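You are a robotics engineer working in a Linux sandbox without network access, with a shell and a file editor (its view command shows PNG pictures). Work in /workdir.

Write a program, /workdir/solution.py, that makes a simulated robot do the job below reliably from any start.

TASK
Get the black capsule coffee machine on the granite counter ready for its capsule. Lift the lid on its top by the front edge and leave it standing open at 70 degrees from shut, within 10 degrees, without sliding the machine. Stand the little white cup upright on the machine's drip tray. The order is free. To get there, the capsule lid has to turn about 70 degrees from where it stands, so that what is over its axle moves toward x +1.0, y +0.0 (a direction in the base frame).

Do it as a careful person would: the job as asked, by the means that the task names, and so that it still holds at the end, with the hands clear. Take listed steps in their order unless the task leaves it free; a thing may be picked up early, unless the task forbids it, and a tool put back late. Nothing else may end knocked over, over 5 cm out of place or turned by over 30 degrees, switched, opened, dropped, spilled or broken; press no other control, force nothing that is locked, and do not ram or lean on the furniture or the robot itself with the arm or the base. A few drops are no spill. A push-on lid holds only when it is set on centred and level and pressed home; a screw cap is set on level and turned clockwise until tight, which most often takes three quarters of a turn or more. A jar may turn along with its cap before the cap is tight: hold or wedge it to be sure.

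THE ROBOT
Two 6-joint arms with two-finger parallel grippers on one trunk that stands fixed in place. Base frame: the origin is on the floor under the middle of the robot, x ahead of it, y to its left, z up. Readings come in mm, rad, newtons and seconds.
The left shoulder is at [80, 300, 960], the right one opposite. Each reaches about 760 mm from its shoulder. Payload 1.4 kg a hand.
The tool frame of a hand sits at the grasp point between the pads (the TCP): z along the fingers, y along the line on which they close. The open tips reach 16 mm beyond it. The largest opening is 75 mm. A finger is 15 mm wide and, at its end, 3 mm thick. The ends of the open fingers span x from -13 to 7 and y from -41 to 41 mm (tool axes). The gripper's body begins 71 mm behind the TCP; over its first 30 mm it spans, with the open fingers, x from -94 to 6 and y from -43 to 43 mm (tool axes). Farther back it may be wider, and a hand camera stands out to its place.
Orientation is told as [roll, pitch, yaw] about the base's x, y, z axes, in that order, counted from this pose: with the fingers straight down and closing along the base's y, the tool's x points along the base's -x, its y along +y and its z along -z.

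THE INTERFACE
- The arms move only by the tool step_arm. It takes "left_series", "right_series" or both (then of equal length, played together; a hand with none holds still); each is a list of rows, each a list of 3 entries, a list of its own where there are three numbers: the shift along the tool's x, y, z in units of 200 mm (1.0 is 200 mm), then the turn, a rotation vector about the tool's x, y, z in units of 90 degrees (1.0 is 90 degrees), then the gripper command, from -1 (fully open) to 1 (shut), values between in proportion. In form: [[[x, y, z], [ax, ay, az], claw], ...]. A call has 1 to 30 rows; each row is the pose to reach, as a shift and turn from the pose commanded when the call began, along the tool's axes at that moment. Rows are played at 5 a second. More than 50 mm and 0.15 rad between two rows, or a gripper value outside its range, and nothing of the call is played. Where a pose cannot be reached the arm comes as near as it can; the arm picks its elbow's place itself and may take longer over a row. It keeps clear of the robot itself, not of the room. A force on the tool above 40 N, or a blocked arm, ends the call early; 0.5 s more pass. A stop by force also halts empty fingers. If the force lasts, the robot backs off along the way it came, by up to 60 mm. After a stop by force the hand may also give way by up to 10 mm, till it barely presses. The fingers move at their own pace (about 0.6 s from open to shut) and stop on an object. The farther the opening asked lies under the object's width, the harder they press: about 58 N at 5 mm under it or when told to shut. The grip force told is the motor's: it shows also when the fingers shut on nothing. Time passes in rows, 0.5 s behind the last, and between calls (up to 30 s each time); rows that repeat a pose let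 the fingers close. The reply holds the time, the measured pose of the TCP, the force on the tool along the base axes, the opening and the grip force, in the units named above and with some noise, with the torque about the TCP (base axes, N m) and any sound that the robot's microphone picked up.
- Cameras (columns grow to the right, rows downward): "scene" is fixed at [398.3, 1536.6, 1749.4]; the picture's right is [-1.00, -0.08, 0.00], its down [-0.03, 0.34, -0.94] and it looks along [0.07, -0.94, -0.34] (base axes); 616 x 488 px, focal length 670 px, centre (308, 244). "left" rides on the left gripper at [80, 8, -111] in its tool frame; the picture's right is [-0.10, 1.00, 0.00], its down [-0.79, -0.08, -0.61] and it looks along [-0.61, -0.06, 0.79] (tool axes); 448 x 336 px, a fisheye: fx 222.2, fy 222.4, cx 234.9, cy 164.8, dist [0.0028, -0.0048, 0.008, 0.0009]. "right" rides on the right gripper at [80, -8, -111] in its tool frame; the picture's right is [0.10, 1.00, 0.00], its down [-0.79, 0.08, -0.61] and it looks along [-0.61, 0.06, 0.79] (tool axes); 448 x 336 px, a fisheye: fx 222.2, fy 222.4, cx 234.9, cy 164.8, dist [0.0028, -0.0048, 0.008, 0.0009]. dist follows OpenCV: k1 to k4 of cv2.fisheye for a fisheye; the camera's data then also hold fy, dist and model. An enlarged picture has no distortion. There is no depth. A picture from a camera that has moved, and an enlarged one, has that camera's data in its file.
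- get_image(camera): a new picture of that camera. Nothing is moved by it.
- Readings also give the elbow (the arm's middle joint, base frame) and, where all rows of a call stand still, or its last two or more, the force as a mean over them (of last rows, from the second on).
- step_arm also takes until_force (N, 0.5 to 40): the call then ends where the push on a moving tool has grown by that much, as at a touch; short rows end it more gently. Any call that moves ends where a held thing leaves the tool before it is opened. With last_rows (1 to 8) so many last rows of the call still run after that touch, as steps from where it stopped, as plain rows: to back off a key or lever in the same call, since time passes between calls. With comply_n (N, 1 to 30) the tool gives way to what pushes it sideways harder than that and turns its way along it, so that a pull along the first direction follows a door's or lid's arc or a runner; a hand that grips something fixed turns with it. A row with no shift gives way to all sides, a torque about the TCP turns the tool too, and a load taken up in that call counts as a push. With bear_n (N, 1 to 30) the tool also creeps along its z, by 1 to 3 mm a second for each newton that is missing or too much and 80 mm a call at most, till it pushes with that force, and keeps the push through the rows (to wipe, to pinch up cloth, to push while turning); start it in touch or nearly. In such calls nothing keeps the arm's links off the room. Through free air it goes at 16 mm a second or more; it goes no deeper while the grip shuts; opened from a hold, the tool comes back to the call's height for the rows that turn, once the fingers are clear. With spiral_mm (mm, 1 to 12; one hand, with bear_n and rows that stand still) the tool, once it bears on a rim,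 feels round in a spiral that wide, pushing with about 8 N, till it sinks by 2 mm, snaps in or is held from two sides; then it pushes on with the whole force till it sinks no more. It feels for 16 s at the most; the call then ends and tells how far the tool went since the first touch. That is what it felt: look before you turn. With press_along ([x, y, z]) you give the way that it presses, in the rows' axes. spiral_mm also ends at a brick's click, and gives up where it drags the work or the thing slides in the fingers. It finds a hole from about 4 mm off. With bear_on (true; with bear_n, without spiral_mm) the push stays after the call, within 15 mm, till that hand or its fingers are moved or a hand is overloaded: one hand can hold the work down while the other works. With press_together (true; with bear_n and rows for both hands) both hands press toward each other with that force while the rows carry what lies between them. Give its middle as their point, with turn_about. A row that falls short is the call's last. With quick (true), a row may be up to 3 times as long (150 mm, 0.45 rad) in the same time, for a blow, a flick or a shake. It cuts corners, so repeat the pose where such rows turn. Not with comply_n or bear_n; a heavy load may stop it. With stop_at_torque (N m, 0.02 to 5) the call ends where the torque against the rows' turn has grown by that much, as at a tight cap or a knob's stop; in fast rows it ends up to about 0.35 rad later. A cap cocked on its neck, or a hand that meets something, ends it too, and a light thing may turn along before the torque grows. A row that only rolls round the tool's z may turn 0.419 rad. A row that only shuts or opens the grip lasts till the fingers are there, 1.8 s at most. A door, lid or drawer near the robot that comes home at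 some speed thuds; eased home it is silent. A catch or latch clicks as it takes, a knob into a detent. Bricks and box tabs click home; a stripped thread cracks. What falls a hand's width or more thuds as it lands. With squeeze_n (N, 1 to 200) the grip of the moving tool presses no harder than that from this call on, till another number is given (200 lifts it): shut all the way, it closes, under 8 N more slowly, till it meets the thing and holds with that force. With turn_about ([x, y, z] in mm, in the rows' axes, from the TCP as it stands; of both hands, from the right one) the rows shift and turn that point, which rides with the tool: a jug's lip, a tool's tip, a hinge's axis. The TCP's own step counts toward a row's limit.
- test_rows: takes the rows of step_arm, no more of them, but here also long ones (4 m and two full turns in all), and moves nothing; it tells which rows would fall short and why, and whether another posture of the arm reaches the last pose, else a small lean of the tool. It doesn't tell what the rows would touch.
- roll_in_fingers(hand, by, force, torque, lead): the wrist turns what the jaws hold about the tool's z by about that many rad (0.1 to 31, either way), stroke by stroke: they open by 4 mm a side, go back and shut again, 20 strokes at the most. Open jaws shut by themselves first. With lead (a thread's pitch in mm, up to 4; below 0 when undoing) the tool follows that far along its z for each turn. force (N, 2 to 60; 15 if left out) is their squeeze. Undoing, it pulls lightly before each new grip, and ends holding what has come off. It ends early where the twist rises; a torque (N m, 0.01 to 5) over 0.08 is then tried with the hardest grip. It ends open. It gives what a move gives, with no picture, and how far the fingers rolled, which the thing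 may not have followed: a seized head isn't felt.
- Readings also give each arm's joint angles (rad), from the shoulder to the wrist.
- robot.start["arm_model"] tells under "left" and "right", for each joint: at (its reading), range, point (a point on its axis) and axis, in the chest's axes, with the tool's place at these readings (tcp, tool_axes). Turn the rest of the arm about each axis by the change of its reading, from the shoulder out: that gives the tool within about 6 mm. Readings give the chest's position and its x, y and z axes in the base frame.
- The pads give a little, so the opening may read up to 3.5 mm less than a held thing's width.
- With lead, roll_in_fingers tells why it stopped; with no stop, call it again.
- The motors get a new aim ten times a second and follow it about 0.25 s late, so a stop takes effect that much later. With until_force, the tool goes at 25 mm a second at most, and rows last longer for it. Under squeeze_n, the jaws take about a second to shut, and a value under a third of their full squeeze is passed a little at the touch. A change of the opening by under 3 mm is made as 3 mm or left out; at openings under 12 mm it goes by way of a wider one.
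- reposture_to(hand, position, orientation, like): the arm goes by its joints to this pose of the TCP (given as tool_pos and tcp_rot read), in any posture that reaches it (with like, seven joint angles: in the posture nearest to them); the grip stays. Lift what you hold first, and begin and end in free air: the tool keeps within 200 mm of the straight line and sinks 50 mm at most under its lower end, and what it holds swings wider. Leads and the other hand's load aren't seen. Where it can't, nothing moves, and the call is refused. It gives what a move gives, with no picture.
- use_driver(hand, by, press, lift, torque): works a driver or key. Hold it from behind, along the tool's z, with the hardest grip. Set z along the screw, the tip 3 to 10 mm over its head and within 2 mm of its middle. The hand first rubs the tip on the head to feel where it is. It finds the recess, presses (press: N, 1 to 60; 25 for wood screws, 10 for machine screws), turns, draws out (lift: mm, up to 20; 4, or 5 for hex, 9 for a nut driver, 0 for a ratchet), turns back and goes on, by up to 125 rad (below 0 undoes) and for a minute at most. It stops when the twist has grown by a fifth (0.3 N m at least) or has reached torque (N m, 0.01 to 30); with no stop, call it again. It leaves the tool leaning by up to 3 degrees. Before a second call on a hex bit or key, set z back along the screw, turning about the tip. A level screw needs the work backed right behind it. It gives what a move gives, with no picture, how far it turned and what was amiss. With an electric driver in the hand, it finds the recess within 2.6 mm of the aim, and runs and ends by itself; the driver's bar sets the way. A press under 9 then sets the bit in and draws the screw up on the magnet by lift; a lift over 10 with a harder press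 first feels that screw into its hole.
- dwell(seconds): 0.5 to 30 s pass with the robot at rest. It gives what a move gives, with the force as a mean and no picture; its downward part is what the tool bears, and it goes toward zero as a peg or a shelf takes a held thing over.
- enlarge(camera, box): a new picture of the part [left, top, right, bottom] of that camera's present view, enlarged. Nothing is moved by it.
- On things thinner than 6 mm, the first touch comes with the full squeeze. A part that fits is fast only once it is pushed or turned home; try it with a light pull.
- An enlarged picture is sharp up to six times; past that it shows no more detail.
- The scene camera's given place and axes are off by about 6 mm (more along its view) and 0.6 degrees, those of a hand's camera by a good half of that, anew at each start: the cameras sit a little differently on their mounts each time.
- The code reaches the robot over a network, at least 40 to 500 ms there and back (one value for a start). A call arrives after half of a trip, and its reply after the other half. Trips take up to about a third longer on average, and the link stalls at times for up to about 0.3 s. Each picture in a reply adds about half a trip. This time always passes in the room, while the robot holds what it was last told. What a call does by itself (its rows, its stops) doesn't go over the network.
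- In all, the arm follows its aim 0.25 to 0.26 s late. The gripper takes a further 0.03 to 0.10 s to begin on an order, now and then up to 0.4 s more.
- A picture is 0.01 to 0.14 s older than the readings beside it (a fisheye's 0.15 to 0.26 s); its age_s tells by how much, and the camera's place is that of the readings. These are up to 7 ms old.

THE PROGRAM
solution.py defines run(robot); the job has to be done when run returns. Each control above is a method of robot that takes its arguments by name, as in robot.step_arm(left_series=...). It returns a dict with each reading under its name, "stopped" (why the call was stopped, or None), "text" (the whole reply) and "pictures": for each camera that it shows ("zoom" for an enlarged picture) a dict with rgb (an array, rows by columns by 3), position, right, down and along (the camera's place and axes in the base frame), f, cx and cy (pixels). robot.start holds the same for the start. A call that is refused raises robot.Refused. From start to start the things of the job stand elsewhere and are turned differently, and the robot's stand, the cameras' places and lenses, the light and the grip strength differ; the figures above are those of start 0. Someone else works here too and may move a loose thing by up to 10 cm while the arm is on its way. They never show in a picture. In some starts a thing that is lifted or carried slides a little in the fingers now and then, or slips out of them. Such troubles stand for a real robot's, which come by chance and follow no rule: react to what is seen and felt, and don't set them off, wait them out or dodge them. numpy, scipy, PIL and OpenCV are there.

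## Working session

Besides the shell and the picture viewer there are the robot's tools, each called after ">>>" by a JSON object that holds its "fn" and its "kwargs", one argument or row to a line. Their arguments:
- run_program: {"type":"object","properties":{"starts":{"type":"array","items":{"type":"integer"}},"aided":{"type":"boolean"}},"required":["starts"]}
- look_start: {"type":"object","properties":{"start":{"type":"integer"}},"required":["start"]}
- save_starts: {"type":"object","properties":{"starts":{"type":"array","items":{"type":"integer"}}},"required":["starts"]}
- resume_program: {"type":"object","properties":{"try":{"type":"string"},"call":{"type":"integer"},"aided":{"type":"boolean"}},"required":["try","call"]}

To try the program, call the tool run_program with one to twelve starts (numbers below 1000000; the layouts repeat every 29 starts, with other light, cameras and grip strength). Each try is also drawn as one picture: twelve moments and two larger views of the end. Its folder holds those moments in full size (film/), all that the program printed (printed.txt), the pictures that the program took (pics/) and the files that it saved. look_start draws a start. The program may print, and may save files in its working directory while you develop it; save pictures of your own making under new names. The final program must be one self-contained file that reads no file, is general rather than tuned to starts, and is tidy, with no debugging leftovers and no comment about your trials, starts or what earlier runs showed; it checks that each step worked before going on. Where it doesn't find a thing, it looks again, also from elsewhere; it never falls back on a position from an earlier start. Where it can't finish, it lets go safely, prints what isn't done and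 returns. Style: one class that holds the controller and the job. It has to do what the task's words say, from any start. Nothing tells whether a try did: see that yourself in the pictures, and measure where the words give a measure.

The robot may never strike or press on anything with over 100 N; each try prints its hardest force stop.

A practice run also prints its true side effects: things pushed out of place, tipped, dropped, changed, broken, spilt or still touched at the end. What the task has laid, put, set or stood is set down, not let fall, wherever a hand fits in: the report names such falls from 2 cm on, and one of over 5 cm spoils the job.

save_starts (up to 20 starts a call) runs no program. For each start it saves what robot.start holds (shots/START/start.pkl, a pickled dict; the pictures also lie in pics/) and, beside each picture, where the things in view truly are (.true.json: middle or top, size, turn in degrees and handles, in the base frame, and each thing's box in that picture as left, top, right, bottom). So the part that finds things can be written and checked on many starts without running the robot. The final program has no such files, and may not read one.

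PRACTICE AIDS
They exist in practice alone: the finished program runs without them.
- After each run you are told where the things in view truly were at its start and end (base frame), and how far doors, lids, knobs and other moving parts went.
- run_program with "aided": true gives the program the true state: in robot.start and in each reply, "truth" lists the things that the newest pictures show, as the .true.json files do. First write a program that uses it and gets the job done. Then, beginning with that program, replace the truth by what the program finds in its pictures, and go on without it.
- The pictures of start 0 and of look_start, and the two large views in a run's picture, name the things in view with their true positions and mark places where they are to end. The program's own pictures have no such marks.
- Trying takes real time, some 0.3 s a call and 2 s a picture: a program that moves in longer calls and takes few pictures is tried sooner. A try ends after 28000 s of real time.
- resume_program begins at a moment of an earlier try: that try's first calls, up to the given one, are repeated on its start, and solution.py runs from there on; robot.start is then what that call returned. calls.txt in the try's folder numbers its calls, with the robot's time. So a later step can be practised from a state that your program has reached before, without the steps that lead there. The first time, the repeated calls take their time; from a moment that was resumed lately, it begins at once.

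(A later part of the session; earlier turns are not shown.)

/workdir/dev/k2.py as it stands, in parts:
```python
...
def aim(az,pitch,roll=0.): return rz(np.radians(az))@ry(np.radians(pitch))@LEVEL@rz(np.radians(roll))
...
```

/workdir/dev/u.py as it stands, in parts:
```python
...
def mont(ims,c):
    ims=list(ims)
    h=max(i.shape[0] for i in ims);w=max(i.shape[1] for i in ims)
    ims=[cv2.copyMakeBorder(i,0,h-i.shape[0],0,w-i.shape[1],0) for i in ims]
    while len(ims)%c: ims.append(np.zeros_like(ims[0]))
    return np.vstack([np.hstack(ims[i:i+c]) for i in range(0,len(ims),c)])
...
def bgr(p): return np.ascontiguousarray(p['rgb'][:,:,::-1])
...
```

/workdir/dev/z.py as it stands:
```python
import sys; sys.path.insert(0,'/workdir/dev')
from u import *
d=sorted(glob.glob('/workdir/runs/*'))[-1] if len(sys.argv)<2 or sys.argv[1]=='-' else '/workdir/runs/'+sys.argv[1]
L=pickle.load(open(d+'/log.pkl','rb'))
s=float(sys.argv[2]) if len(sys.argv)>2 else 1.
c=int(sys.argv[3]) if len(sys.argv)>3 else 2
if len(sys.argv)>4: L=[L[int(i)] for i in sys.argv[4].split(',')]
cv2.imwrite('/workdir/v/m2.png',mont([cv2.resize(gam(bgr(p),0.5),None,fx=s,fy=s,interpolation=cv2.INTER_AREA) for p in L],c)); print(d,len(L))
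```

View /workdir/v/m1.png

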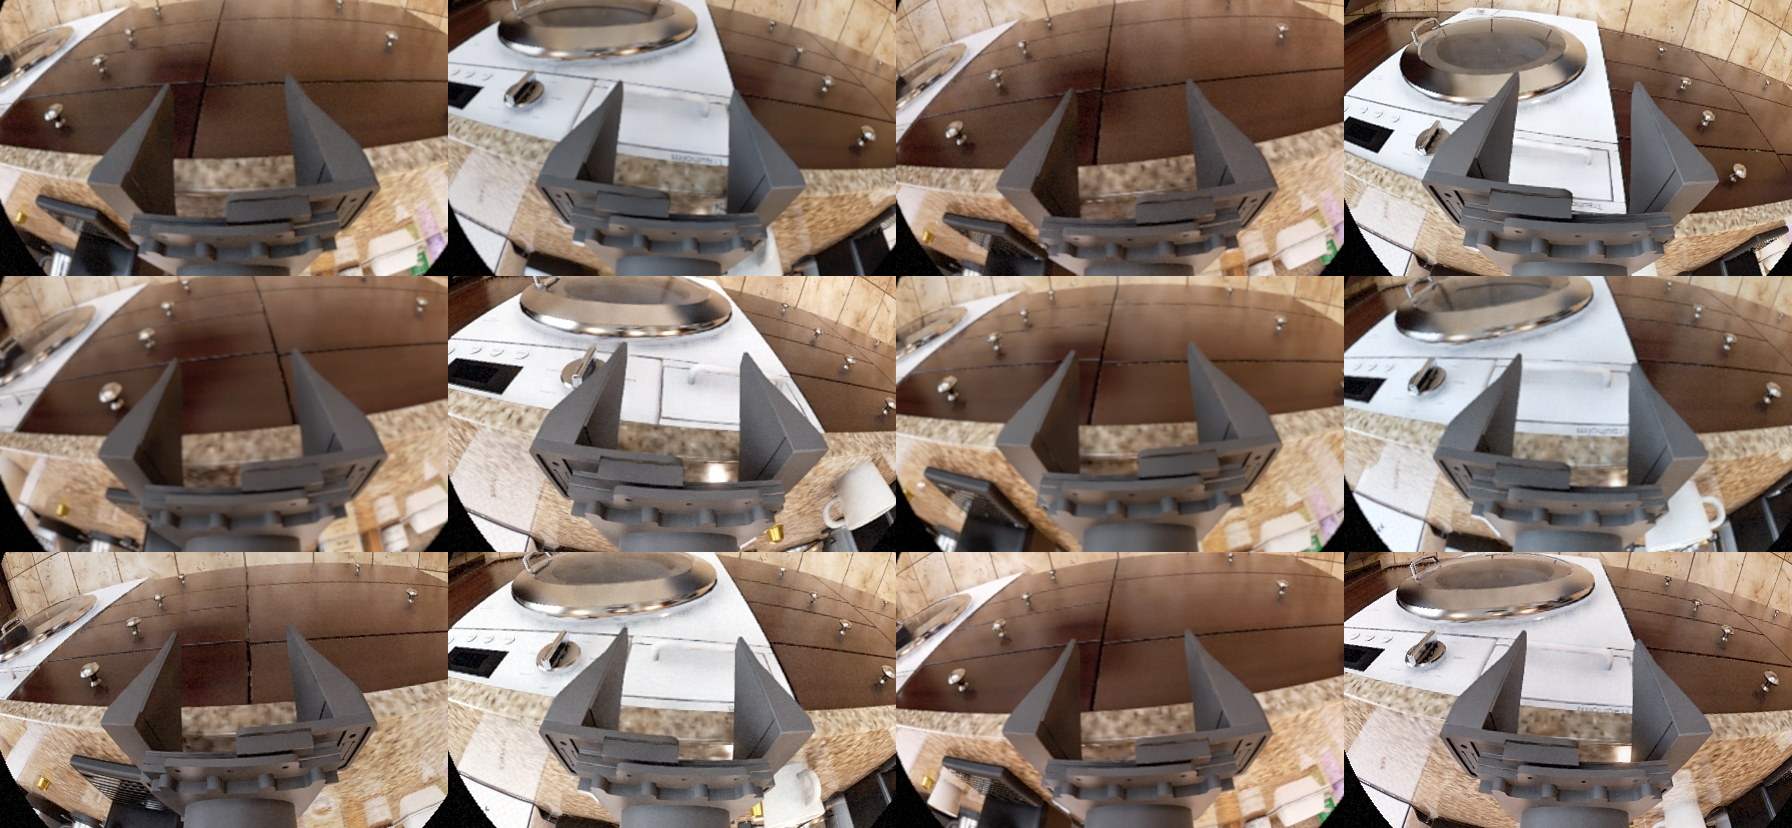

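```bash
cd /workdir; cat > /tmp/a.py <<'E'
import sys; sys.path.insert(0,'/workdir/dev')
from u import *
ims=[]
for s in (2,5,7,12):
    L=pickle.load(open(f'runs/024_start{s}/log.pkl','rb'))
    ims+=[bgr(L[i])[::-1,::-1] for i in(17,18,27,2)]
cv2.imwrite('v/m1.png',mont(ims,4))
E
python3 /tmp/a.py
```

```text
(no output)
```

View /workdir/v/m1.png

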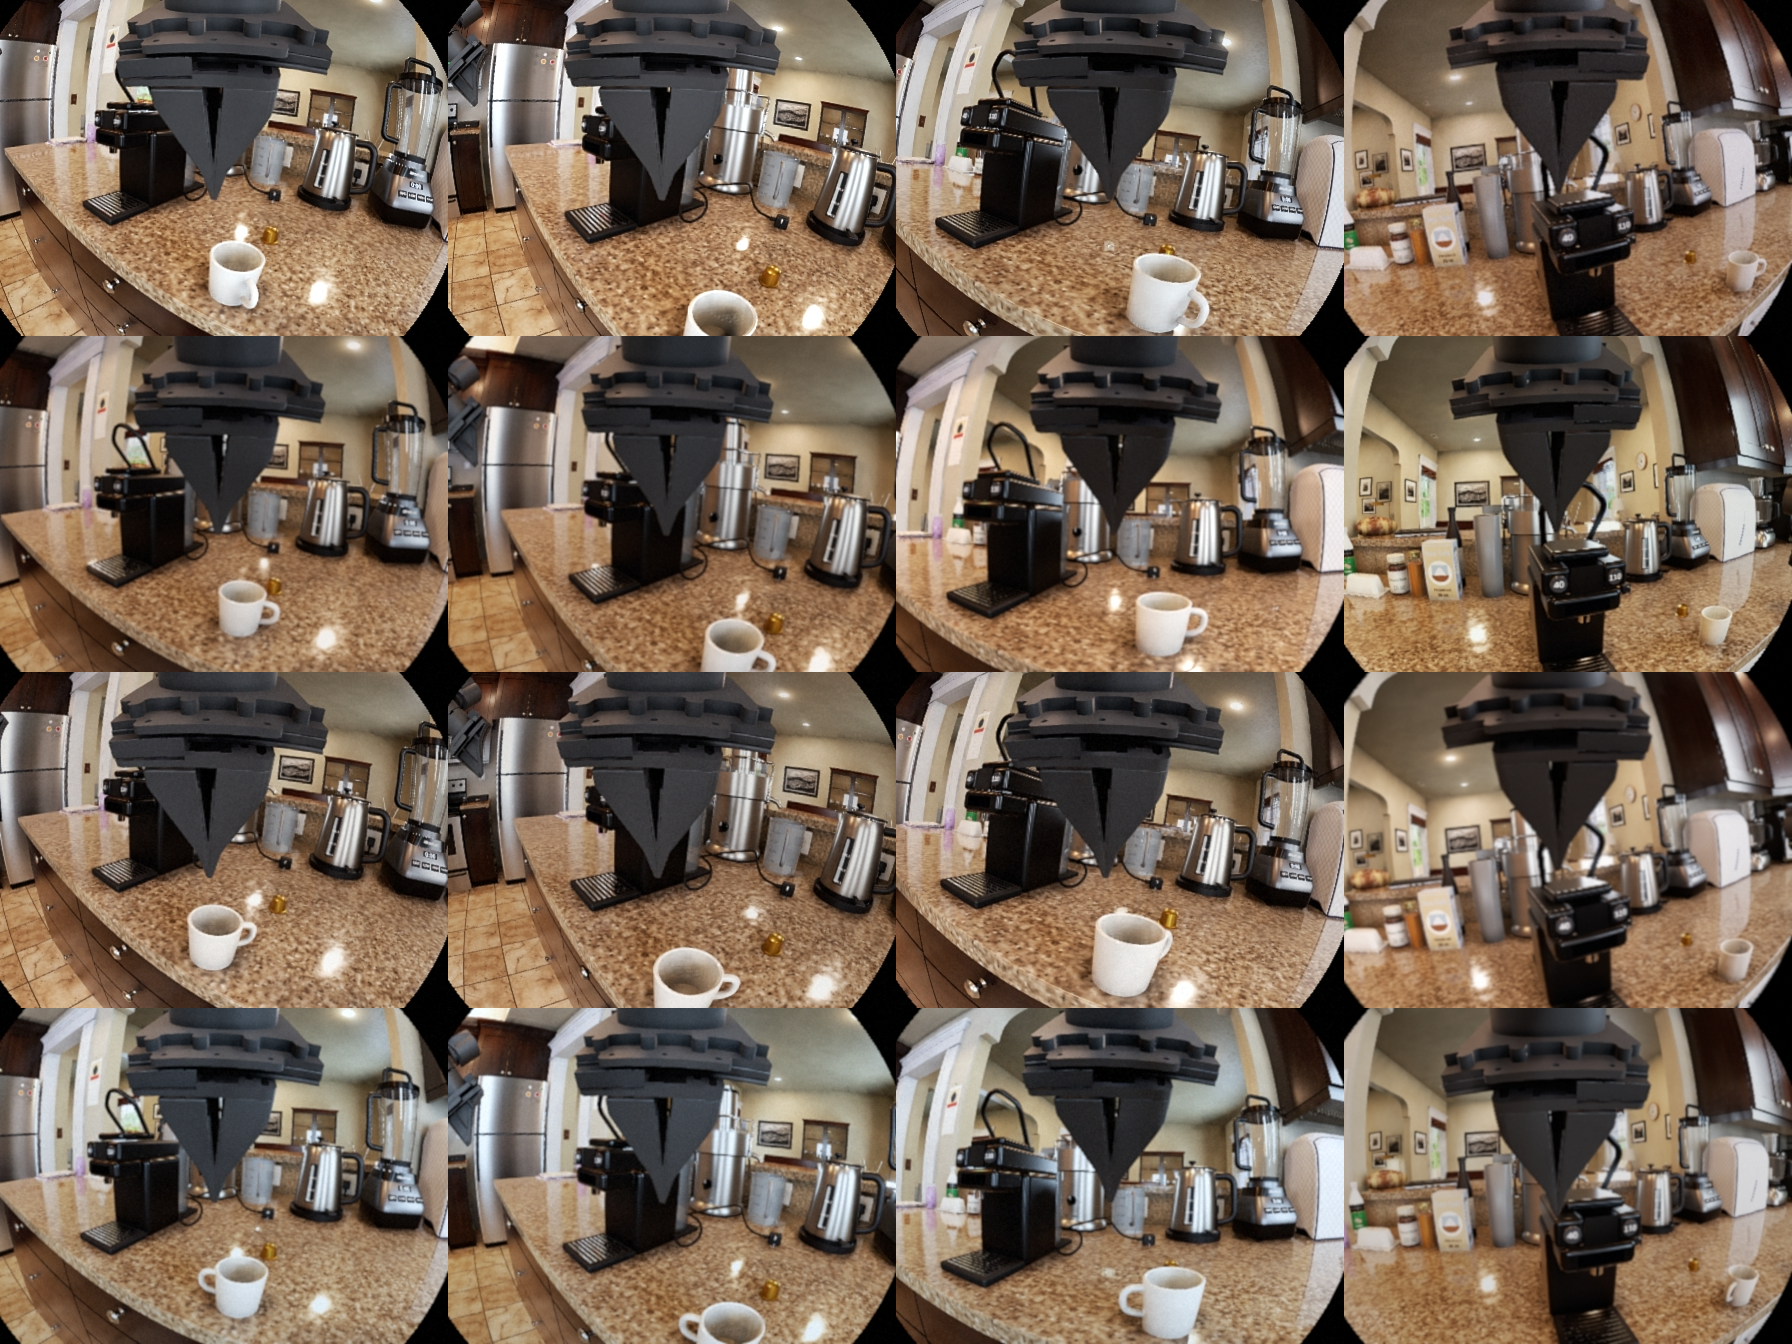

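```bash
cd /workdir
cat runs/022_start1/printed.txt; cat runs/021_start1/printed.txt | tail -12; python3 dev/z.py 022_start1 1 2
```

```text
left settle [ 504.   93. 1175.] [[1.0, -2.3, -0.1], [-0.8, 0.4, -1.1]] [ 0.1 -0.1  0.3] [-3.4, 2.3, -3.7]
left settle [ 561.   93. 1160.] [[2.9, 0.4, -0.9], [-0.1, 0.4, -0.7]] [ 0.2 -0.2 -0.2] [-4.6, 1.3, -3.9]
down [ 560.7   93.5 1120.8] cmd [ 560.    96.4 1115.1] 38.5 [6.2, -5.0, 7.3] 45.0 0.1 -0.0 [667.0, 100.0, 1017.0]
down [ 560.8   92.3 1120.1] cmd [ 560.    96.4 1101.1] 36.7 [0.1, -1.2, 7.5] 44.9 0.1 -0.0 [667.0, 100.0, 1017.0]
fwd [ 560.9   92.2 1120. ] cmd [ 563.    96.4 1101.1] 36.7 [-5.3, 1.9, -1.9] 44.9 0.0 -0.0 [667.0, 100.0, 1017.0]
fwd [ 561.6   90.2 1119.9] cmd [ 566.    96.4 1101.1] 37.0 [-8.1, 2.4, -1.5] 45.0 0.1 -0.0 [667.0, 100.0, 1017.0]
open 54 [ 561.5   89.4 1120. ] cmd [ 563.2   96.4 1097.6] 36.1 [-5.9, 0.9, -1.1] 54.0 0.1 -0.0 [667.0, 100.0, 1017.0]
open 58 [ 561.5   89.7 1119.8] cmd [ 561.9   96.4 1096.1] 35.9 [-6.2, 1.9, -0.3] 57.9 0.0 -0.0 [667.0, 100.0, 1017.0]
open 62 [ 561.    89.4 1119.4] cmd [ 561.3   96.4 1095.2] 35.7 [-6.6, 2.0, -0.8] 60.1 0.1 0.1 [667.0, 100.0, 1017.0]
open 66 [ 561.1   89.6 1119.5] cmd [ 559.4   96.4 1092.9] 35.1 [-4.3, 0.9, -0.5] 65.9 0.0 2.5 [667.0, 100.0, 1017.0]
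open 70 [ 561.3   89.7 1119.7] cmd [ 558.3   96.5 1091.5] 34.7 [-2.5, -0.6, 2.2] 69.5 0.0 3.5 [667.0, 100.0, 1017.0]
open 75 [ 561.3   89.9 1119.6] cmd [ 556.9   96.5 1089.7] 34.3 [-2.8, -0.1, 2.6] 74.1 0.0 5.1 [667.0, 100.0, 1017.0]
left settle [ 502.   93. 1178.] [[0.8, -1.7, -2.1], [0.7, -1.0, -3.0], [-0.1, 0.7, 0.2]] [-0.1  0.1  0.1] [1.2, -0.3, 2.8]
left settle [ 557.   93. 1163.] [[4.1, -0.6, 1.8], [-2.5, 0.9, -3.9], [-2.4, 0.9, 0.5], [-1.7, 0.7, 4.5], [-0.3, 0.1, 5.9]] [-0.3 -0.9 -0. ] [-1.6, -0.6, -2.8]
down [ 554.8   96.5 1120.9] cmd [ 552.6   98.  1119. ] 32.9 [-1.2, -0.4, -0.4] 52.0 0.0 -0.0 [667.0, 100.0, 1017.0]
down [ 554.9   95.8 1120.4] cmd [ 552.6   98.  1105.1] 30.9 [-0.8, -0.3, 2.8] 51.9 0.2 -0.0 [667.0, 100.0, 1017.0]
fwd [ 555.1   96.3 1120.1] cmd [ 555.6   98.  1105.1] 30.9 [-4.3, 1.6, -0.5] 51.9 0.1 -0.0 [667.0, 100.0, 1017.0]
fwd [ 556.    96.1 1119.9] cmd [ 558.6   98.  1105.1] 30.9 [-6.1, 2.7, -2.6] 51.9 0.2 -0.0 [667.0, 100.0, 1017.0]
open 58 [ 557.1   96.9 1120. ] cmd [ 557.    98.  1102.6] 30.3 [-4.5, 0.5, -0.5] 57.9 0.1 -0.0 [667.0, 100.0, 1017.0]
open 63 [ 557.2   96.6 1119.9] cmd [ 555.7   98.  1100.5] 29.9 [-3.2, 1.4, 0.9] 62.8 0.0 -0.0 [667.0, 100.0, 1017.0]
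open 68 [ 557.2   96.8 1119.8] cmd [ 554.4   98.  1098.5] 29.5 [-1.6, 0.3, 1.9] 67.6 0.0 -0.0 [667.0, 100.0, 1017.0]
open 75 [ 556.7   96.8 1119.5] cmd [ 552.9   98.  1096.2] 29.2 [-4.8, 1.3, 0.4] 72.9 0.1 0.1 [667.0, 100.0, 1017.0]
/workdir/runs/022_start1 2
```

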